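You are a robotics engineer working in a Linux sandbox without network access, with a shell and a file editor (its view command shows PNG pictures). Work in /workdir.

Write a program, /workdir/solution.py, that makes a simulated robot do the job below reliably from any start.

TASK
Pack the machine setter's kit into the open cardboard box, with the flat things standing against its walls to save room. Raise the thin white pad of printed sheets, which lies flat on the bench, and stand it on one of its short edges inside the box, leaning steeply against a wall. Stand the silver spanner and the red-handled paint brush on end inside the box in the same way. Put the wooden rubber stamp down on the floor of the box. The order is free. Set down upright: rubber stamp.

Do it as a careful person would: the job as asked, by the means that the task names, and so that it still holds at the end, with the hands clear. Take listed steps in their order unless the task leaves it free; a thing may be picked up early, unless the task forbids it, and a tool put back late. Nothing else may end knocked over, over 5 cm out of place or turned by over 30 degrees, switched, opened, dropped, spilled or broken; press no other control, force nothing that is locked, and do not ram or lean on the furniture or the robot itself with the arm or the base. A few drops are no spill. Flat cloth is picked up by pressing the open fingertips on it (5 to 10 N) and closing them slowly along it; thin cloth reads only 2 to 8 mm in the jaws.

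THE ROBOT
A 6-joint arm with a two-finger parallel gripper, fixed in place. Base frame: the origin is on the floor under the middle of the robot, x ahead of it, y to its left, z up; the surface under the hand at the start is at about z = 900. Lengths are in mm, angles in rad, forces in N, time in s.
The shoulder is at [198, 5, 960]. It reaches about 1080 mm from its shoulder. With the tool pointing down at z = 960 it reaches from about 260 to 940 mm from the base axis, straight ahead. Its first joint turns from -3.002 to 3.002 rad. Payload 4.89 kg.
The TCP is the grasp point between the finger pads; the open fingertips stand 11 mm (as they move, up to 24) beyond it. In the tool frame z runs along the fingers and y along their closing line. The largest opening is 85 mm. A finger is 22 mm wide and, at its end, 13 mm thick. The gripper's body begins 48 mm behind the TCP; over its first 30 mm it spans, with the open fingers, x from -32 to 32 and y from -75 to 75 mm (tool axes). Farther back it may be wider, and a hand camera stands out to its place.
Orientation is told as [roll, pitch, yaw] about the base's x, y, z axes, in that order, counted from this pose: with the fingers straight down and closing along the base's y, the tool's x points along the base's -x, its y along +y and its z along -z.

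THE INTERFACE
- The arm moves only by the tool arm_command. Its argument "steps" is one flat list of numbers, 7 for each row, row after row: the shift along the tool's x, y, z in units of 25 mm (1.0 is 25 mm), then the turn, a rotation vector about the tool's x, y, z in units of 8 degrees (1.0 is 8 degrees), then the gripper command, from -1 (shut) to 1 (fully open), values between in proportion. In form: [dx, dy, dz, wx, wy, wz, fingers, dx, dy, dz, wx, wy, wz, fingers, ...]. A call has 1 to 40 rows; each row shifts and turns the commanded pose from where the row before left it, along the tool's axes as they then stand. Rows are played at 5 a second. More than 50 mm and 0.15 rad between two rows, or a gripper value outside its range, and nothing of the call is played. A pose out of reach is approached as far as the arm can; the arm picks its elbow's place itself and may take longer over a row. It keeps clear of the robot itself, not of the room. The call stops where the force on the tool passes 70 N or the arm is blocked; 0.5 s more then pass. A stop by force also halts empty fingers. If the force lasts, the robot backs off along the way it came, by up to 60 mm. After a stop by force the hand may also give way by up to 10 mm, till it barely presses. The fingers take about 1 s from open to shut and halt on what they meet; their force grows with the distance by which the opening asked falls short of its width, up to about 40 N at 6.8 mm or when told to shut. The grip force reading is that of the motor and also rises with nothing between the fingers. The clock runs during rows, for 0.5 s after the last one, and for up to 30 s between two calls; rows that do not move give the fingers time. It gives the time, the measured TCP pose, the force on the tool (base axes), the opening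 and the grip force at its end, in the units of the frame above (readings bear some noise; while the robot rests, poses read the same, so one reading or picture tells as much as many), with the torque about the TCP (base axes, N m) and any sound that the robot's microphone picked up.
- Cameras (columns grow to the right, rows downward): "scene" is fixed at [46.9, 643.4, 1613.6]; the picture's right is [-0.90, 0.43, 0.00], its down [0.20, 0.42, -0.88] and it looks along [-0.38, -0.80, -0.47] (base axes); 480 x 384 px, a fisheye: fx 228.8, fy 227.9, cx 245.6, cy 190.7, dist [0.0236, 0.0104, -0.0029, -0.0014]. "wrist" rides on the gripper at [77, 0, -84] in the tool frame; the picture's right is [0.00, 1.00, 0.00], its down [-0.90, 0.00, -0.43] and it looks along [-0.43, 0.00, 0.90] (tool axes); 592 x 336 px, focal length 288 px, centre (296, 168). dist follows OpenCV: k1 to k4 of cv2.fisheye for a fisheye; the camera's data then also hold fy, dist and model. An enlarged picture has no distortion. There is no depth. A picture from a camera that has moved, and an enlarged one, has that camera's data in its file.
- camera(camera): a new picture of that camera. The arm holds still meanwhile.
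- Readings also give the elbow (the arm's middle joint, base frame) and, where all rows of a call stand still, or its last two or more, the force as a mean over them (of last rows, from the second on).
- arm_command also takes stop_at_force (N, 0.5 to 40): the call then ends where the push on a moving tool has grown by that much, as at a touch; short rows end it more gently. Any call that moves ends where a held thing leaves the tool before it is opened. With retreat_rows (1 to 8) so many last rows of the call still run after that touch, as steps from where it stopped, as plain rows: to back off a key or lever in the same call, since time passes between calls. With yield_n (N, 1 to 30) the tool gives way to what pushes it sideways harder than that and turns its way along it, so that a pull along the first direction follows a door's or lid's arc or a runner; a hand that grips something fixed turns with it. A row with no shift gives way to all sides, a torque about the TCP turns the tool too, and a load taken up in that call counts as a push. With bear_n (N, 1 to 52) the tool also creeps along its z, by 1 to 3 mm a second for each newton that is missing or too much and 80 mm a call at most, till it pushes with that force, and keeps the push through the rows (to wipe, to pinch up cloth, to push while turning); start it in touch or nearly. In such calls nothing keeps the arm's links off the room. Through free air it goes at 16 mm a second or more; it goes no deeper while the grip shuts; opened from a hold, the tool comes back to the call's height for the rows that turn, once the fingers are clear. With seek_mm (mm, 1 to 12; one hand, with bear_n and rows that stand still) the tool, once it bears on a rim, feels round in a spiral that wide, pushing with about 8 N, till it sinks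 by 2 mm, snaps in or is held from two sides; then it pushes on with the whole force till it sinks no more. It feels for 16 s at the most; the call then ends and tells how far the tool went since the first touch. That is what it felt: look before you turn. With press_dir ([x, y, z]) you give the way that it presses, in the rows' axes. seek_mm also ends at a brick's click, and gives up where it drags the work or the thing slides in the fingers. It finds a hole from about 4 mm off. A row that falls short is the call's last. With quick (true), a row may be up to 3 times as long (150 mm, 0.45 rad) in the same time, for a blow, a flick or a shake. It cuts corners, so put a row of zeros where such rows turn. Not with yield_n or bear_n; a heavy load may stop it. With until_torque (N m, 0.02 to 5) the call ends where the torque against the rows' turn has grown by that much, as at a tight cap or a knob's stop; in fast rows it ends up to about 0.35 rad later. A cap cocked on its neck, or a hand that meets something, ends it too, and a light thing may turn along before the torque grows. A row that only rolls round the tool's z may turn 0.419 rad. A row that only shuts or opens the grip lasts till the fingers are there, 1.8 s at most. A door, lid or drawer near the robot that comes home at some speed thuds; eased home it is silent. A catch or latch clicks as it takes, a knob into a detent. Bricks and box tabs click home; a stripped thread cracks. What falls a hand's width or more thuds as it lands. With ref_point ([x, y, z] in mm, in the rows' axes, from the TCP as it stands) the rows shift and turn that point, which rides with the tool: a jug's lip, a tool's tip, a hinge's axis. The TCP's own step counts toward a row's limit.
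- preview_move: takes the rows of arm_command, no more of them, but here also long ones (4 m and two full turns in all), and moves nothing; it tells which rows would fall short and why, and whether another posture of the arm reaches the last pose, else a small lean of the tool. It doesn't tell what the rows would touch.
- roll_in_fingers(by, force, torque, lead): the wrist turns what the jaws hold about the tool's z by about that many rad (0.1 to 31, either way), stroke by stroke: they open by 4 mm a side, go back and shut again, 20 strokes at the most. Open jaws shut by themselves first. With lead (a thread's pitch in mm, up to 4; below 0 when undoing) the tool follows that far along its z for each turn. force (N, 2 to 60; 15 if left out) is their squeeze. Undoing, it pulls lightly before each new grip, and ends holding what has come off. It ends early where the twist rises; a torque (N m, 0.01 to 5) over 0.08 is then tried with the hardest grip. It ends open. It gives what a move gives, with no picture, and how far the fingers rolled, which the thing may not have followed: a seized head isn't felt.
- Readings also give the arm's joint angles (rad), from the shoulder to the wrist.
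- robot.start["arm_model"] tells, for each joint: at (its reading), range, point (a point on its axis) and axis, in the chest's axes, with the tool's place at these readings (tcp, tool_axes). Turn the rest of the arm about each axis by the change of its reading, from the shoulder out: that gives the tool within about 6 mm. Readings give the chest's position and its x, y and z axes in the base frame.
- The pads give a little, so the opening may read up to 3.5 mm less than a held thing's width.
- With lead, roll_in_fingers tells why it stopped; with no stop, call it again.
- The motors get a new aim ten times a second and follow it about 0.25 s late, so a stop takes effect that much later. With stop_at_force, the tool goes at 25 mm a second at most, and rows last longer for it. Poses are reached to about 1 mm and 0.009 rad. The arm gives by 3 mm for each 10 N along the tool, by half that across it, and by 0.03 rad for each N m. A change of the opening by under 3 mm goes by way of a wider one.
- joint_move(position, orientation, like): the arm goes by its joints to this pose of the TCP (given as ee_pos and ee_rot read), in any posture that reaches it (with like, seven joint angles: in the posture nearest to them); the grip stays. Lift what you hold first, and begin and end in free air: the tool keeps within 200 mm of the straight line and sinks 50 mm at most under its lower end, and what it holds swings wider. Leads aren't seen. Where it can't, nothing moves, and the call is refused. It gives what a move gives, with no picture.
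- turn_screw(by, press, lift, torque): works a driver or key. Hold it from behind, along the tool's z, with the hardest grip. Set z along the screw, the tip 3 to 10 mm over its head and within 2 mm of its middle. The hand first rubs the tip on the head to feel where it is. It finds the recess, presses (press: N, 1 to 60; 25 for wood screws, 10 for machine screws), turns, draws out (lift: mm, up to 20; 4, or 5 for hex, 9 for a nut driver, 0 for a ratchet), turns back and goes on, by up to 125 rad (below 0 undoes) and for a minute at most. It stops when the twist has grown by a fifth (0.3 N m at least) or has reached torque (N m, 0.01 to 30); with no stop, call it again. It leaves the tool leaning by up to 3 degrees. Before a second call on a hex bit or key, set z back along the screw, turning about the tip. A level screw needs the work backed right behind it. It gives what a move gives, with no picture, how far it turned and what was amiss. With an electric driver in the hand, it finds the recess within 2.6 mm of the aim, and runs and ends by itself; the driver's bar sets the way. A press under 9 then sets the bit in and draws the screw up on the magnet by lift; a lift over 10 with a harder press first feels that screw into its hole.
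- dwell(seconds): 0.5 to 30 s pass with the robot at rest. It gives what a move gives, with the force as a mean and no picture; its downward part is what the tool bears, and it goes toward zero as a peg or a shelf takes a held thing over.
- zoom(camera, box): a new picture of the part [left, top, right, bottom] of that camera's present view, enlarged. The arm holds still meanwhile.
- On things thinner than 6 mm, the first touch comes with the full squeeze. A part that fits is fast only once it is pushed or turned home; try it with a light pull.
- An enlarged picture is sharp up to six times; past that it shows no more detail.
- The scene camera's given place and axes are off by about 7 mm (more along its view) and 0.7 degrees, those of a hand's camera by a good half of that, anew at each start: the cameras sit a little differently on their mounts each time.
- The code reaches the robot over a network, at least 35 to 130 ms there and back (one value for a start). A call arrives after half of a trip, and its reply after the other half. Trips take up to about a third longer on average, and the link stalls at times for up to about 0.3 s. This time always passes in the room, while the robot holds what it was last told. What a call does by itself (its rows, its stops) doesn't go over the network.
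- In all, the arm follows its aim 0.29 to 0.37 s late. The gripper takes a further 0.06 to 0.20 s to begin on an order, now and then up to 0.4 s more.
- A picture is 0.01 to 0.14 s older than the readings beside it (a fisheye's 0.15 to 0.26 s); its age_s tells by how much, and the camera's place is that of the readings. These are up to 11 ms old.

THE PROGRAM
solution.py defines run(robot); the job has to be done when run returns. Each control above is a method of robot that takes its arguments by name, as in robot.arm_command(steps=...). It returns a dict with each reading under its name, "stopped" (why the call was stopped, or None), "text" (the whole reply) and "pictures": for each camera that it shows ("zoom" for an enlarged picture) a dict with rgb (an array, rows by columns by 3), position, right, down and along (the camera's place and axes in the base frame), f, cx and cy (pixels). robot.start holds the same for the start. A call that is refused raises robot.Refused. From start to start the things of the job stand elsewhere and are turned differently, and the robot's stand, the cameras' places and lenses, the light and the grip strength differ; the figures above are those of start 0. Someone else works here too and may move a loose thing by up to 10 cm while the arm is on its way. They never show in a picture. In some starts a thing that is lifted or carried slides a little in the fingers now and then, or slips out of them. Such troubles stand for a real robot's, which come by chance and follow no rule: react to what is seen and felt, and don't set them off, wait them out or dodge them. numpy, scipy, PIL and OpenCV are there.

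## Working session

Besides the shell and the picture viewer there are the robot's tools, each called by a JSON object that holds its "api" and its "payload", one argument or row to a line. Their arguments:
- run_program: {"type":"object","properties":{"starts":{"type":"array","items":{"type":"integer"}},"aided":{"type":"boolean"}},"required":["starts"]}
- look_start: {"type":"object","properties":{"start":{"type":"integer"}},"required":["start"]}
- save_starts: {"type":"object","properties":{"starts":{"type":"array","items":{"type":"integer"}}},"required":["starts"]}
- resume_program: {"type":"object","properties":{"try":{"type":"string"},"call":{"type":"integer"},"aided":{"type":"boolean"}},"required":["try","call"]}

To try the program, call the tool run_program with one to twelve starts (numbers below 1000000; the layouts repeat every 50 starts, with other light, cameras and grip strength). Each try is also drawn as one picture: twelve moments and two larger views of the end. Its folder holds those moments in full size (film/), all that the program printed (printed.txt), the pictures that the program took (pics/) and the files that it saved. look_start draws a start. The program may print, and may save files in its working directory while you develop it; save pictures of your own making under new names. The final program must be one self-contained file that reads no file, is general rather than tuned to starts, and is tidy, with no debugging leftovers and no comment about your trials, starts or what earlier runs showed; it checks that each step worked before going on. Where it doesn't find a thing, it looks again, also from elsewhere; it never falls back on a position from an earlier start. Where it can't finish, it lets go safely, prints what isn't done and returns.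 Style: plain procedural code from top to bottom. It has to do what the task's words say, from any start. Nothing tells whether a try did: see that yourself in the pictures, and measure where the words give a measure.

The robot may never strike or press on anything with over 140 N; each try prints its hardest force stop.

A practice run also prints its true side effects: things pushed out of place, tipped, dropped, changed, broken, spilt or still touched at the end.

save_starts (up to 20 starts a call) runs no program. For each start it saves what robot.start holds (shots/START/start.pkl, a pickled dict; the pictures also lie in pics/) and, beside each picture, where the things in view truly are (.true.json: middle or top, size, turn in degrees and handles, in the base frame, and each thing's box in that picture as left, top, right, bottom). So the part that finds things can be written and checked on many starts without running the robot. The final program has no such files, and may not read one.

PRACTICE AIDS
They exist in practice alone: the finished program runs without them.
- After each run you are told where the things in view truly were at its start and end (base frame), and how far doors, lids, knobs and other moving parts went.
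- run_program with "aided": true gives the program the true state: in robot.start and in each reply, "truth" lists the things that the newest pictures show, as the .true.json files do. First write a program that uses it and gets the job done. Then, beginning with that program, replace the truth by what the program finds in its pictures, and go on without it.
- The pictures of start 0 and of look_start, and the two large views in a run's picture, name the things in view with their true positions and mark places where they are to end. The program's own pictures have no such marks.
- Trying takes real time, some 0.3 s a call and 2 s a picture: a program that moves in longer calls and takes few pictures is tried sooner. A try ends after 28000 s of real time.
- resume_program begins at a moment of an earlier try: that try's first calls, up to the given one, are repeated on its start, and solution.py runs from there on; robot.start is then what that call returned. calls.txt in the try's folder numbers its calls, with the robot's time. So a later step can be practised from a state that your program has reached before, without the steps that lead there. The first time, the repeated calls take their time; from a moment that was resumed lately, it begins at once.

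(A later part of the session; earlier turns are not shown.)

```bash
cd /workdir && ls -la . src dev && cat src/a_head.py
```

```text
.:
total 60
drwxr-xr-x  8 agent agent  4096 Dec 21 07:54 .
drwxr-xr-x 22 root  root   4096 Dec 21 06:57 ..
drwxr-xr-x  2 agent agent  4096 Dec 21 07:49 dev
drwxr-xr-x  2 agent agent  4096 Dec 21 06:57 pics
drwxr-xr-x 21 agent agent  4096 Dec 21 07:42 runs
drwxr-xr-x 52 agent agent  4096 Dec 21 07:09 shots
-rw-r--r--  1 agent agent 27548 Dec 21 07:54 solution.py
drwxr-xr-x  2 agent agent  4096 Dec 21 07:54 src
drwxr-xr-x  3 agent agent  4096 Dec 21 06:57 start0

dev:
total 100328
drwxr-xr-x 2 agent agent    4096 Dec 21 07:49 .
drwxr-xr-x 8 agent agent    4096 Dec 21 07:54 ..
-rw-r--r-- 1 agent agent    5032 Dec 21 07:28 base.py
-rw-r--r-- 1 agent agent    4065 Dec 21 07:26 cal.py
-rw-r--r-- 1 agent agent 2515979 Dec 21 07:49 pts12.pkl
-rw-r--r-- 1 agent agent 2213963 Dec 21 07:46 pts20.pkl
-rw-r--r-- 1 agent agent 2656043 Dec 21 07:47 pts23.pkl
-rw-r--r-- 1 agent agent 2500163 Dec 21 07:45 pts27.pkl
-rw-r--r-- 1 agent agent 2519603 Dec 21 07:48 pts43.pkl
-rw-r--r-- 1 agent agent 2094443 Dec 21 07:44 pts9.pkl
-rw-r--r-- 1 agent agent 4450347 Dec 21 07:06 s0.png
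-rw-r--r-- 1 agent agent 4447346 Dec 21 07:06 s1.png
-rw-r--r-- 1 agent agent    1233 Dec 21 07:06 sheet.py
-rw-r--r-- 1 agent agent    5720 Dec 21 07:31 sim.py
-rw-r--r-- 1 agent agent    2373 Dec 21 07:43 st.py
-rw-r--r-- 1 agent agent     733 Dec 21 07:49 st2.py
-rw-r--r-- 1 agent agent 4787697 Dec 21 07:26 sv0.pkl
-rw-r--r-- 1 agent agent 8980917 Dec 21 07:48 sv12.pkl
-rw-r--r-- 1 agent agent 4789630 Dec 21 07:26 sv17.pkl
-rw-r--r-- 1 agent agent 4788824 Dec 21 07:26 sv2.pkl
-rw-r--r-- 1 agent agent 8980912 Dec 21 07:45 sv20.pkl
-rw-r--r-- 1 agent agent 4789737 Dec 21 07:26 sv22.pkl
-rw-r--r-- 1 agent agent 8984160 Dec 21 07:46 sv23.pkl
-rw-r--r-- 1 agent agent 8983190 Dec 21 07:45 sv27.pkl
-rw-r--r-- 1 agent agent 8979092 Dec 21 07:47 sv43.pkl
-rw-r--r-- 1 agent agent 4790159 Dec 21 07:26 sv5.pkl
-rw-r--r-- 1 agent agent 8978546 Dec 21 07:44 sv9.pkl
-rw-r--r-- 1 agent agent     429 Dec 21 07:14 t1.py
-rw-r--r-- 1 agent agent     697 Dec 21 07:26 t2.py
-rw-r--r-- 1 agent agent  191607 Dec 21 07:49 v.png
-rw-r--r-- 1 agent agent 1185709 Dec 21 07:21 v2.png
-rw-r--r-- 1 agent agent    1520 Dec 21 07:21 v2.py
-rw-r--r-- 1 agent agent    1108 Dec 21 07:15 x1.py
-rw-r--r-- 1 agent agent    1447 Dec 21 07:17 x2.py
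-rw-r--r-- 1 agent agent    1760 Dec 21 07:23 x3.py
-rw-r--r-- 1 agent agent    1966 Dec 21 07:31 x4.py
-rw-r--r-- 1 agent agent    3073 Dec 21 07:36 x5.py
-rw-r--r-- 1 agent agent    2193 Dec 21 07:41 x6.py

src:
total 76
drwxr-xr-x 2 agent agent  4096 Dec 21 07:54 .
drwxr-xr-x 8 agent agent  4096 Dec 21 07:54 ..
-rw-r--r-- 1 agent agent 16560 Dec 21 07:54 a_head.py
-rw-r--r-- 1 agent agent 10406 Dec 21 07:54 b_pics.py
-rw-r--r-- 1 agent agent 26966 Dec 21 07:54 lib.py
-rw-r--r-- 1 agent agent   612 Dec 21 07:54 t.py
-rw-r--r-- 1 agent agent   582 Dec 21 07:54 x_survey.py
"""Pack the machine setter's kit into the open cardboard box.

The hand camera surveys the bench, calibrates itself and maps what stands about. The stamp is set on
the floor of the box. Spanner and brush are gripped at a slant, turned on end and leant on a wall.
The pad is too wide for the jaws, so it is slid over the bench's edge, pinched there and leant too.

Lengths are in mm and angles in rad. A pose is a 4 x 4 matrix in the base frame. A thing's frame has
its origin in its middle and x along its length; z points up while it rests as it does on the bench.
"""
from itertools import product
from types import SimpleNamespace

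import cv2
import numpy as np
from scipy import fft, ndimage
from scipy.optimize import least_squares, minimize
from scipy.spatial import cKDTree
from scipy.spatial.transform import Rotation

EX, EY, EZ = np.eye(3)
DEG = np.pi / 180

# The robot.
TOOL_DOWN = np.diag([-1.0, 1.0, -1.0])
ARM_BASE = np.array([60.0, 0.0, 960.0])
UPPER_ARM, FOREARM, SIDE_STEP, WRIST_LINK, HAND_LENGTH = 425.0, 392.0, 134.0, 100.0, 242.0
JOINT_LOW = np.array([-2.6, -0.6, 0.3, -1.05, 0.35, -3.0])
JOINT_HIGH = np.array([2.6, 1.85, 2.76, 4.65, 2.79, 3.0])
CAMERA_MOUNT = np.array([[0, -0.9027, -0.4303, 77], [1, 0, 0, 0], [0, -0.4303, 0.9027, -85], [0, 0, 0, 1]])
SHUT, OPEN = 0.0, 85.0

# The bench, the box and the kit.
BENCH_Z, FLOOR_Z, RIM_Z = 900.0, 906.0, 1100.0
BOX_HALF = np.array([130.5, 100.5])
BOX_SKIRT = 28.0
BACK_DEPTH = 440.0
SIZE = {"stamp": (62, 32, 78), "spanner": (174, 30, 9), "brush": (220, 51, 17), "pad": (148, 105, 6)}
KNOB_Z, KNOB_RADIUS = 22.0, 17.0

job = SimpleNamespace()


class Setback(Exception):
    """A step did not work; the thing in hand has to be looked for and tackled afresh."""


# ---------------------------------------------------------------- geometry

def unit(v):
    return v / np.linalg.norm(v, axis=-1, keepdims=True)


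def heading(angle):
    return np.array([np.cos(angle), np.sin(angle), 0.0])


def wrap(angle):
    return (angle + np.pi) % (2 * np.pi) - np.pi


def turn(axis, angle):
    """Rotation matrices about a unit axis, for one angle or many."""
    k = np.cross(np.eye(3), axis)
    angle = np.asarray(angle, float)[..., None, None]
    return np.eye(3) + np.sin(angle) * k + (1 - np.cos(angle)) * (k @ k)


def pose(place, axes=np.eye(3)):
    place = np.asarray(place, float)
    T = np.zeros(np.broadcast_shapes(place.shape[:-1], axes.shape[:-2]) + (4, 4))
    T[..., :3, :3], T[..., :3, 3], T[..., 3, 3] = axes, place, 1
    return T


def flat_pose(x, y, z, yaw):
    return pose([x, y, z], turn(EZ, yaw))


def yaw_of(T):
    return np.arctan2(T[1, 0], T[0, 0])


def shifted(T, by):
    return pose(by) @ T


def placed(T, points):
    """Points given in the frame T, told in the base frame."""
    return np.asarray(points, float) @ np.swapaxes(T[..., :3, :3], -1, -2) + T[..., None, :3, 3]


def within(T, points):
    """Points given in the base frame, told in the frame T."""
    return (np.asarray(points, float) - T[:3, 3]) @ T[:3, :3]


def tool_axes(z, y):
    z = unit(z)
    y = unit(y - z * (y @ z))
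    return np.column_stack([np.cross(y, z), y, z])


def tool_at(point, local, axes):
    """The pose with these axes that puts its point `local` on `point`."""
    return pose(point - axes @ np.asarray(local, float), axes)


def line(stations, step=15.0, swing=0.08):
    """Poses along straight legs through the stations, the first one included."""
    poses = [stations[0][None]]
    for a, b in zip(stations, stations[1:]):
        shift = b[:3, 3] - a[:3, 3]
        spin = Rotation.from_matrix(a[:3, :3].T @ b[:3, :3]).as_rotvec()
        count = int(max(np.linalg.norm(shift) / step, np.linalg.norm(spin) / swing)) + 1
        t = np.linspace(0, 1, count + 1)[1:, None]
        poses.append(pose(a[:3, 3] + t * shift, a[:3, :3] @ Rotation.from_rotvec(t * spin).as_matrix()))
    return np.concatenate(poses)


# ---------------------------------------------------------------- the arm and its room

def arm_frames(Q):
    """For rows of joint angles: the tool's poses, and the arm's corner points from shoulder to wrist."""
    base = turn(EZ, Q[:, 0])
    upper = base @ turn(EY, Q[:, 1])
    fore = base @ turn(EY, Q[:, 1] + Q[:, 2])
    wrist = base @ turn(EY, Q[:, 1] + Q[:, 2] - Q[:, 3])
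    side = base[..., 1]
    shoulder = ARM_BASE + SIDE_STEP * side
    elbow = ARM_BASE + UPPER_ARM * upper[..., 2]
    cuff = elbow + FOREARM * fore[..., 2]
    centre = cuff + SIDE_STEP * side + WRIST_LINK * wrist[..., 0]
    axes = wrist @ turn(EX, np.pi / 2 - Q[:, 4]) @ TOOL_DOWN @ turn(EZ, Q[:, 5])
    corners = [shoulder, elbow + SIDE_STEP * side, elbow, cuff, cuff + SIDE_STEP * side, centre]
    return pose(centre + HAND_LENGTH * axes[..., 2], axes), np.stack(corners, 1)


def joints_for(poses):
    """Joint angles for rows of tool poses, elbow up; None if one of them is out of reach."""
    centre = poses[:, :3, 3] - HAND_LENGTH * poses[:, :3, 2] - ARM_BASE
    radius = np.hypot(centre[:, 0], centre[:, 1])
    if radius.min() < SIDE_STEP + 90:
        return None
    q1 = np.arctan2(centre[:, 1], centre[:, 0]) - np.arcsin(SIDE_STEP / radius)
    axes = turn(EZ, -q1) @ poses[:, :3, :3]
    q5 = np.arccos(np.clip(axes[:, 1, 2], -1, 1))
    pitch = np.arctan2(-axes[:, 0, 2], -axes[:, 2, 2])
    out = np.sqrt(radius ** 2 - SIDE_STEP ** 2) - WRIST_LINK * np.cos(pitch)
    up = centre[:, 2] + WRIST_LINK * np.sin(pitch)
    bend = (out ** 2 + up ** 2 - UPPER_ARM ** 2 - FOREARM ** 2) / (2 * UPPER_ARM * FOREARM)
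    if np.abs(bend).max() > 1:
        return None
    q3 = np.arccos(bend)
    q2 = np.arctan2(out, up) - np.arctan2(FOREARM * np.sin(q3), UPPER_ARM + FOREARM * bend)
    roll = TOOL_DOWN @ turn(EX, q5 - np.pi / 2) @ turn(EY, -pitch) @ axes
    q6 = np.unwrap(np.arctan2(roll[:, 1, 0], roll[:, 0, 0]))
    Q = np.column_stack([q1, q2, q3, q2 + q3 - pitch, q5, q6])
    return Q if np.all((Q > JOINT_LOW) & (Q < JOINT_HIGH)) else None


def tip_z(gap):
    """How far the fingertips stand beyond the TCP at this opening."""
    return np.sqrt(57.5 ** 2 - (gap / 2 - 5.5) ** 2) - 33.3


def finger_balls(gap):
    return np.array([(x, side * (gap / 2 + 6.5), tip_z(gap) - back, 7)
                     for x, side, back in product((-4.5, 4.5), (-1, 1), (7, 19, 32))])


def hand_balls(gap):
    """Balls (x, y, z, radius) in the tool frame that fill the hand behind its fingers."""
    balls = [(0, 0, -110, 42), (0, 0, -140, 42), (0, 0, -180, 44), (0, 0, -220, 48), (0, 0, -255, 50),
             (82, 0, -97, 22), (55, 0, -115, 12)]
    for side in (-1, 1):
        balls += [(0, side * 63, z, 13) for z in (-44, -58, -72, -86)]
        balls += [(0, side * (gap / 2 + 20), tip_z(gap) - 50, 12), (0, side * 20, -80, 32),
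                  (0, side * (gap / 2 + 5), tip_z(gap) - 54, 19)]
    return np.array(balls, float)


def half_width(name, x):
    """Half the width of the spanner or the brush at x along its length."""
    if name == "spanner":
        return np.interp(x, [-87, -84, -80, -76.5, -72, -66, 40, 59, 65, 73, 80, 87],
                         [0, 7, 10, 10.5, 9.5, 6.3, 6.3, 8, 12.5, 14.5, 13, 7])
    return np.interp(x, [-110, -105, -96, -82, -62, -38, -27, -10, 11, 48, 110],
                     [0, 7.5, 12, 14.3, 12.3, 9, 10.5, 18.5, 24, 24.5, 25.5])


def thing_balls(name):
    """Balls (x, y, z, radius) in a thing's own frame that fill it."""
    length, width, height = SIZE[name]
    if name == "stamp":
        base = [(x, y, -29, 10) for x in (-23, -8, 8, 23) for y in (-8, 8)]
        return np.array(base + [(0, 0, -8, 10), (0, 0, 6, 11), (0, 0, KNOB_Z, KNOB_RADIUS)], float)
    radius = height / 2
    balls = []
    for x in np.linspace(radius - length / 2, length / 2 - radius, 13):
        half = max((width / 2 if name == "pad" else half_width(name, x)) - radius, 0)
        balls += [(x, y, 0, radius) for y in np.linspace(-half, half, int(half / 8) + 2)]
    return np.array(balls)


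def moved_balls(T, balls):
    return np.column_stack([placed(T, balls[:, :3]), balls[:, 3]])


def outside(*overshoots):
    """Signed distance from a block, given how far a point lies beyond each of its faces."""
    overshoots = np.array(np.broadcast_arrays(*overshoots))
    return np.linalg.norm(np.maximum(overshoots, 0), axis=0) + np.minimum(overshoots.max(0), 0)


def from_bench(points):
    """Distance from the bench and from the handles on its front."""
    depth, z = within(job.bench, points)[..., 0], points[..., 2]
    return np.minimum(outside(-depth, z - BENCH_Z), outside(-depth - 30, z - BENCH_Z + 45))


def from_box(points):
    """Distance from the box's walls with their turned-down flaps."""
    beyond = np.abs(within(job.box, points)[..., :2]) - BOX_HALF
    past = np.max(beyond, -1)
    return outside(-past, outside(*np.moveaxis(beyond - BOX_SKIRT, -1, 0)), points[..., 2] - RIM_Z)


def from_others(points, but):
    """Distance from the mapped clutter, the unmapped back of the bench and the kit but one thing."""
    depth, along = np.moveaxis(within(job.bench, points)[..., :2], -1, 0)
    distance = BACK_DEPTH - depth
    for name, T in job.things.items():
        there = within(job.bench, T[:3, 3])
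        nook = np.minimum(there[0] + 130 - depth, 220 - np.abs(along - there[1]))
        distance = np.maximum(distance, np.minimum(nook, 1250 - points[..., 2]))
    distance = np.minimum(distance, job.clutter.query(points, distance_upper_bound=110)[0])
    for name, T in job.things.items():
        if name != but:
            balls = moved_balls(T, thing_balls(name))
            gaps, nearest = cKDTree(balls[:, :3]).query(points)
            distance = np.minimum(distance, gaps - balls[nearest, 3])
    return distance


def room_at(Q, gap, name=None, grip=None, touching=False):
    """Least free space about the arm for each row of joint angles.

    name is the thing being worked on and grip its pose in the tool, if it moves with the hand.
    With touching, the fingers and that thing are meant to come close to the bench and the box.
    """
    poses, corners = arm_frames(Q)
    spots = np.linspace(0, 1, 7)[:, None]
    links = [corners[:, i, None] * (1 - spots) + corners[:, i + 1, None] * spots for i in range(5)]
    hand, tips = hand_balls(gap), finger_balls(gap)
    if grip is not None:
        tips = np.vstack([tips, moved_balls(grip, thing_balls(name))])
    balls = np.vstack([tips, hand])
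    points = np.concatenate([placed(poses, balls[:, :3])] + links, 1)
    radii = np.concatenate([balls[:, 3], np.repeat([62, 62, 50, 55, 48], len(spots))])
    fixed = np.minimum(from_bench(points), from_box(points))
    if touching:
        fixed[:, :len(tips)] = np.inf
    room = np.minimum(fixed, from_others(points, name)) - radii
    front = balls[:, 2] > -150
    own_arm = np.concatenate([links[0], links[2]], 1)
    apart = np.linalg.norm(points[:, :len(balls)][:, front, None] - own_arm[:, None], axis=-1).min(-1)
    return np.minimum(room.min(1), (apart - balls[front, 3] - 55).min(1))


def room_along(stations, gap, name=None, grip=None, touching=False):
    """Least free space on straight legs through the stations; minus infinity if out of reach."""
    Q = joints_for(line(stations))
    return -np.inf if Q is None else room_at(Q, gap, name, grip, touching).min()


def best_plan(plans, least=3.0, enough=22.0):
    """Of (cost, legs, plan) the plan with the best balance of cost and room, or None.

    legs holds the arguments of room_along for each stretch that has to be free.
    """
    best, best_worth = None, -np.inf
    for cost, legs, plan in sorted(plans, key=lambda entry: entry[0]):
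        if enough - cost <= best_worth:
            break
        room = enough
        for leg in legs:
            room = min(room, room_along(*leg))
            if room < least or room - cost <= best_worth:
                break
        else:
            best, best_worth = plan, room - cost
    return best


# ---------------------------------------------------------------- moving

def note(reply):
    axes = Rotation.from_euler("xyz", reply["ee_rot"]).as_matrix() @ TOOL_DOWN
    job.tool = pose(reply["ee_pos"], axes)
    job.joints = np.delete(np.array(reply["joint angles"], float), 2)
    job.width = reply["grip_width"]
    job.reply = reply


def play(poses, gaps=None, **options):
    """Send one row for each pose; returns why the arm stopped early, or None."""
    gaps = [job.gap] * len(poses) if gaps is None else gaps
    for first in range(0, len(poses), 40):
        steps = []
        for T, job.gap in zip(poses[first:first + 40], gaps[first:first + 40]):
            change = np.linalg.inv(job.aim) @ T
            spin = Rotation.from_matrix(change[:3, :3]).as_rotvec()
            steps += [*(change[:3, 3] / 25), *(spin / (8 * DEG)), np.clip(2 * job.gap / OPEN - 1, -1, 1)]
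            job.aim = T
        note(job.robot.arm_command(steps=[float(value) for value in steps], **options))
        if job.reply["stopped"] or "bear_n" in options:
            job.aim = job.tool
        if job.reply["stopped"]:
            return job.reply["stopped"]
    return None


def play_through(poses, **options):
    stopped = play(poses, **options)
    if job.held and not holding():
        raise Setback(f"the {job.held} slipped out of the fingers")
    if stopped:
        raise Setback(f"the arm was stopped: {stopped}")


def holding():
    return job.width > 0.5 * job.held_width


def go(*stations, step=25.0, **options):
    """Move straight through the stations, by `step` mm a row."""
    play_through(line([job.aim, *stations], step, min(0.12, step / 200))[1:], **options)


def set_gap(gap, pace=17.0):
    """Open or shut the fingers by `pace` mm a row."""
    gaps = np.linspace(job.width, gap, int(abs(gap - job.width) / pace) + 2)[1:].tolist() + [gap] * 3
    play([job.aim] * len(gaps), gaps)


def feel_down(limit, force=2.5):
    """Creep down by up to `limit` mm; tells whether something was touched."""
    return play(line([job.aim, shifted(job.aim, -limit * EZ)], 1.0)[1:], stop_at_force=force) is not None


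def joint_path(corners):
    """Joint angles along straight legs in joint space, close enough together to be rows."""
    path = [corners[0][None]]
    for a, b in zip(corners, corners[1:]):
        probe = arm_frames(np.linspace(a, b, 9))[0]
        shift = np.linalg.norm(np.diff(probe[:, :3, 3], axis=0), axis=1).max()
        spin = Rotation.from_matrix(np.swapaxes(probe[:-1, :3, :3], 1, 2) @ probe[1:, :3, :3]).magnitude().max()
        path.append(np.linspace(a, b, int(8 * max(shift / 32, spin / 0.12)) + 2)[1:])
    return np.concatenate(path)


def route_to(goal):
    """A free path in joint space to a tool pose, direct or by way of other postures; None if there is none."""
    start, end = job.joints, joints_for(goal[None])[0]
    load = (job.width, job.held, job.grip if job.held else None)
    margin = min(25.0, room_at(np.array([start, end]), *load).min() - 3)
    dice = np.random.default_rng(0)
    routes = [[start, end]]
    for spread in np.linspace(0.1, 0.7, 400):
        shares = np.sort(dice.uniform(0, 1, (dice.integers(1, 3), 1)), 0)
        shares = np.clip(shares + dice.normal(0, spread / 2, (len(shares), 6)), 0, 1)
        ways = start + shares * (end - start) + dice.normal(0, spread, shares.shape) * [0.3, 0.6, 0.6, 0.8, 0.5, 0.3]
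        routes.append([start, *np.clip(ways, JOINT_LOW, JOINT_HIGH), end])
    routes.sort(key=lambda route: np.linalg.norm(np.diff(route, axis=0), axis=1).sum())
    for route in routes:
        path = joint_path(route)
        if job.held:
            depth = within(job.bench, (arm_frames(path)[0] @ job.grip)[:, :3, 3])[:, 0]
            if depth.min() < min(depth[0], depth[-1], 70) - 10:
                continue
        if room_at(path[::4], *load).min() >= margin and room_at(path, *load).min() >= margin:
            return path
    return None


def travel(goal):
    """Go to a tool pose through free air, rising first if there is no way from here."""
    for _ in range(3):
        path = route_to(goal)
        if path is not None:
            play_through(np.concatenate([line([job.aim, *arm_frames(path[1:])[0]], 45, 0.14)[1:], [goal]]))
            return
        higher = shifted(job.aim, 60 * EZ)
        if joints_for(higher[None]) is None:
            break
        go(higher)
    raise Setback("there is no free way for the arm")


def settle(goal):
    """Take out what the tool still lacks of a pose that it was sent to."""
    go(shifted(job.aim, np.clip(goal[:3, 3] - job.tool[:3, 3], -5, 5)))
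```

```bash
cd /workdir && cat src/b_pics.py && cat src/x_survey.py
```

```text
# ---------------------------------------------------------------- pictures

def view_of(picture):
    """A picture of the hand camera with its pose as given and as calibrated."""
    given = pose(picture["position"], np.column_stack([picture["right"], picture["down"], picture["along"]]))
    lens = np.array([[picture["f"], 0, picture["cx"] - 0.5], [0, picture["f"], picture["cy"] - 0.5], [0, 0, 1]])
    view = SimpleNamespace(rgb=np.asarray(picture["rgb"], np.uint8), lens=lens, given=given, tool=job.tool,
                           pose=given @ job.camera_fix)
    view.free = hand_free(view, job.width)
    return view


def snap():
    return view_of(job.robot.camera(camera="wrist")["pictures"]["wrist"])


def pixels(view, points):
    seen = within(view.pose, points) @ view.lens.T
    return seen[..., :2] / np.maximum(seen[..., 2:], 1e-3)


def rays(view, spots, camera=None):
    spots = np.concatenate([spots, np.ones_like(spots[..., :1])], -1)
    return unit(spots @ np.linalg.inv(view.lens).T @ (view.pose if camera is None else camera)[:3, :3].T)


def at_height(view, spots, z):
    way = rays(view, np.asarray(spots, float))
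    return view.pose[:3, 3] + way * ((z - view.pose[2, 3]) / way[..., 2])[..., None]


def plane_map(view, plane):
    """The homography from (x, y) in the frame `plane` to pixels."""
    return view.lens @ (np.linalg.inv(view.pose) @ plane)[:3, [0, 1, 3]]


def sample(image, spots):
    """Values of an image at spots (x, y) given as rows or as a grid; zero outside it."""
    grid = np.asarray(spots, np.float32)
    values = cv2.remap(image, grid.reshape(-1, grid.shape[-2], 2), None, cv2.INTER_LINEAR)
    return values.reshape(grid.shape[:-1] + image.shape[2:])


def blot(mask, view, points, value):
    """Fill the outline that a convex body has in the view."""
    hull = cv2.convexHull(np.clip(pixels(view, points), -4000, 4000).astype(np.float32))
    cv2.fillConvexPoly(mask, np.round(hull * 8).astype(np.int32), value, cv2.LINE_8, 3)


def block(xs, ys, zs):
    return np.array(list(product(xs, ys, zs)), float)


def hand_free(view, gap):
    """Mask of the pixels that the hand does not hide."""
    free = np.ones(view.rgb.shape[:2], np.uint8)
    half, tip = gap / 2, tip_z(gap)
    slack = 2.0 if job.calibrated else 7.0
    parts = [((-11, 11), (half, half + 13), (tip - 42, tip)), ((-19, 19), (half - 2, half + 32), (tip - 66, tip - 41)),
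             ((-11, 11), (52, 76), (-60, -32))]
    for side, (xs, ys, zs) in product((-1, 1), parts):
        corners = block(*(np.add(span, (-slack, slack)) for span in (xs, ys, zs))) * [1, side, 1]
        blot(free, view, placed(view.tool, corners), 0)
    return free


def blur(image, sigma):
    return cv2.GaussianBlur(image, (0, 0), sigma)


def log_colour(view):
    return np.log(view.rgb.astype(np.float32) + 20)


def camera_pose(place, target, top, drop=0.0):
    """The tool pose for a camera at `place` with its picture's top toward `top`, and the target
    seen `drop` rad above the picture's middle."""
    along = unit(target - place)
    right = unit(np.cross(along, top))
    axes = np.column_stack([right, np.cross(along, right), along]) @ turn(EX, -drop)
    return pose(place, axes) @ np.linalg.inv(CAMERA_MOUNT)


# ---------------------------------------------------------------- the survey

def sweep_to(spot, tilt):
    """Swing the camera high over a spot, looking `tilt` rad outward, and take a picture."""
    out = unit((spot - ARM_BASE) * [1, 1, 0])
    for z in np.arange(1430, 1300, -10):
        place = np.array([spot[0], spot[1], z])
        goal = camera_pose(place, place + out * np.tan(tilt) - EZ, turn(EZ, 12 * DEG) @ out)
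        if joints_for(goal[None]) is not None:
            path = joint_path([job.joints, joints_for(goal[None])[0]])
            play_through(np.concatenate([line([job.aim, *arm_frames(path[1:])[0]], 45, 0.14)[1:], [goal]]))
            return snap()
    return None


def edge_points(view):
    """Where the pale bench top meets the blue floor, on the plane of the top."""
    colour = blur(view.rgb.astype(np.float32), 0.8)
    blue = (colour[..., 2] - colour[..., 0]) / (colour[..., 2] + colour[..., 0] + 10)
    floor = cv2.morphologyEx((blue > 0.27).astype(np.uint8), cv2.MORPH_OPEN, np.ones((5, 5)))
    shade = colour[..., 0]
    bright, dark = cv2.dilate(shade, np.ones((7, 7))), cv2.erode(shade, np.ones((7, 7)))
    pale = cv2.morphologyEx(((np.abs(blue) < 0.15) & (shade > 80)).astype(np.uint8), cv2.MORPH_OPEN, np.ones((7, 7)))
    near = (cv2.dilate(floor, np.ones((7, 7))) & cv2.dilate(pale, np.ones((7, 7))) & view.free) > 0
    level = np.where(near, shade - (bright + dark) / 2, np.nan)
    spots = []
    for step, a, b in (((1, 0), level[:, :-1], level[:, 1:]), ((0, 1), level[:-1], level[1:])):
        v, u = np.nonzero(a * b < 0)
        spots.append(np.column_stack([u, v]) + np.outer(a[v, u] / (a[v, u] - b[v, u]), step))
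    return at_height(view, np.vstack(spots), BENCH_Z)


def find_bench(views):
    """Set the bench's frame: origin on its front edge, x into the bench, y along the edge."""
    points = np.vstack([edge_points(view) for view in views])[:, :2]
    most, bins = 0, np.arange(200, 650, 3)
    for angle in np.arange(-65, 65, 0.5) * DEG:
        counts = np.convolve(np.histogram(points @ heading(angle)[:2], bins)[0], [1, 2, 1], "same")
        if counts.max() > most:
            most, edge = counts.max(), (angle, bins[counts.argmax()] + 1.5)
    if most < 150:
        return False
    for width in (6, 3, 2):
        on_edge = points[np.abs(points @ heading(edge[0])[:2] - edge[1]) < width]
        edge = least_squares(lambda e: on_edge @ heading(e[0])[:2] - e[1], edge, loss="soft_l1").x
    job.bench = pose(heading(edge[0]) * edge[1] + BENCH_Z * EZ, turn(EZ, edge[0]))
    job.bench_ends = np.percentile(on_edge @ job.bench[:2, 1], [0.5, 99.5])
    return True


def ray_miss(a, b, spots_a, spots_b, fix):
    """For matched spots of two views: by how many pixels their rays miss, and at what height."""
    camera_a, camera_b = a.given @ fix, b.given @ fix
    way_a, way_b = rays(a, spots_a, camera_a), rays(b, spots_b, camera_b)
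    base, normal = camera_b[:3, 3] - camera_a[:3, 3], np.cross(way_a, way_b)
    sine = np.linalg.norm(normal, axis=1)
    far_a, far_b = ((np.cross(base, way) * normal).sum(1) / sine ** 2 for way in (way_b, way_a))
    return normal @ base / sine / np.hypot(far_a, far_b) * a.lens[0, 0], camera_a[2, 3] + far_a * way_a[:, 2]


def calibrate(views):
    """Find how the camera really sits on the hand, from features that several views share."""
    sift = cv2.SIFT_create(1200, contrastThreshold=0.02, enable_precise_upscale=True)
    marks = [sift.detectAndCompute(cv2.cvtColor(view.rgb, cv2.COLOR_RGB2GRAY), view.free) for view in views]
    pairs = []
    for i, j in zip(*np.triu_indices(len(views), 1)):
        apart = np.linalg.norm(views[i].given[:3, 3] - views[j].given[:3, 3])
        if not 60 < apart < 600 or min(len(marks[i][0]), len(marks[j][0])) < 10:
            continue
        found = [m for m, n in cv2.BFMatcher().knnMatch(marks[i][1], marks[j][1], k=2) if m.distance < 0.8 * n.distance]
        if len(found) >= 5:
            spots_a = np.array([marks[i][0][m.queryIdx].pt for m in found])
            spots_b = np.array([marks[j][0][m.trainIdx].pt for m in found])
            miss, z = ray_miss(views[i], views[j], spots_a, spots_b, np.eye(4))
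            sound = (np.abs(miss) < 8) & (z > 700) & (z < 1200)
            pairs.append((views[i], views[j], spots_a[sound], spots_b[sound]))

    def fix_of(x):
        return pose(x[:3], Rotation.from_rotvec(x[3:] * 0.002).as_matrix())

    def misses(x):
        return np.concatenate([ray_miss(*pair, fix_of(x))[0] for pair in pairs] + [0.08 * x])

    x = np.zeros(6)
    for scale in (2.0, 0.7, 0.3):
        x = least_squares(misses, x, loss="cauchy", f_scale=scale).x
    job.camera_fix, job.calibrated = fix_of(x), True
    for view in views:
        view.pose = view.given @ job.camera_fix


def surface_points(views):
    """Points on the edges of whatever stands on the bench, by sweeping a plane through the views."""
    heights = np.arange(BENCH_Z - 16, BENCH_Z + 180, 8)
    details = []
    for view in views:
        grey = log_colour(view).mean(2)
        detail = blur(grey, 0.9) - blur(grey, 2.5)
        details.append(detail / np.sqrt(cv2.blur(detail ** 2, (7, 7)) + 1e-5) * view.free)
    clouds = []
    for view, detail in zip(views, details):
        others = np.argsort([np.linalg.norm(other.pose[:3, 3] - view.pose[:3, 3]) for other in views])[1:5]
        v, u = np.nonzero(detail ** 2 > 0.7)
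        v, u = v[(u + v) % 2 == 0], u[(u + v) % 2 == 0]
        scores = np.zeros((len(heights), len(others), len(u)), np.float32)
        for (k, z), (n, other) in product(enumerate(heights), enumerate(others)):
            warp = plane_map(views[other], pose(z * EZ)) @ np.linalg.inv(plane_map(view, pose(z * EZ)))
            seen = cv2.warpPerspective(details[other], warp, detail.shape[::-1], flags=cv2.WARP_INVERSE_MAP | 1)
            unlike = cv2.subtract(seen, detail)
            scores[k, n] = 1 - cv2.blur(cv2.multiply(unlike, unlike), (7, 7))[v, u]
        scores = np.sort(scores, 1)[:, -2:].mean(1)
        level, best = scores.argmax(0), scores.max(0)
        rival = np.where(np.abs(np.arange(len(heights))[:, None] - level) > 2, scores, -1).max(0)
        sure = (best > 0.62) & (best - rival > 0.2) & (level > 0)
        clouds.append(at_height(view, np.column_stack([u, v])[sure], heights[level[sure]]))
    points = np.vstack(clouds)
    votes = sum((cKDTree(cloud).query(points, distance_upper_bound=7)[0] < 7).astype(int) for cloud in clouds)
    return points[votes >= 2]


def survey_views(shift=0.0):
    """Pictures from a zigzag above the bench, from its left end to its right."""
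    views = []
    for count, along in enumerate(np.arange(680, -640, -90) + shift):
        spot = placed(job.bench, [[240 if count % 2 else 140, along, 0]])[0] - ARM_BASE
        spot *= min(1, (790 if count % 2 else 700) / np.hypot(*spot[:2]))
        views.append(sweep_to(spot + ARM_BASE, (10 if count % 2 else 2) * DEG))
    return [view for view in views if view]


def begin(robot):
    job.__dict__.update(robot=robot, camera_fix=np.eye(4), calibrated=False, held=None, things={}, gap=OPEN)
    note(robot.start)
    job.aim = job.tool

import pickle
def run(robot):
    begin(robot)
    views=[view_of(robot.start['pictures']['wrist'])]; views[0].truth=robot.start.get('truth')
    global snap
    def snap():
        r=job.robot.camera(camera="wrist"); v=view_of(r["pictures"]["wrist"]); v.truth=r.get('truth'); v.width=job.width; return v
    job.gap=SHUT
    views.append(sweep_to(np.array([620,0,0.]),-6*DEG))
    ok=find_bench(views[1:])
    views+=survey_views()
    print(ok,np.degrees(yaw_of(job.bench)).round(1),np.linalg.norm(job.bench[:2,3]).round(1),len(views))
    pickle.dump(views,open('sv.pkl','wb'))
```

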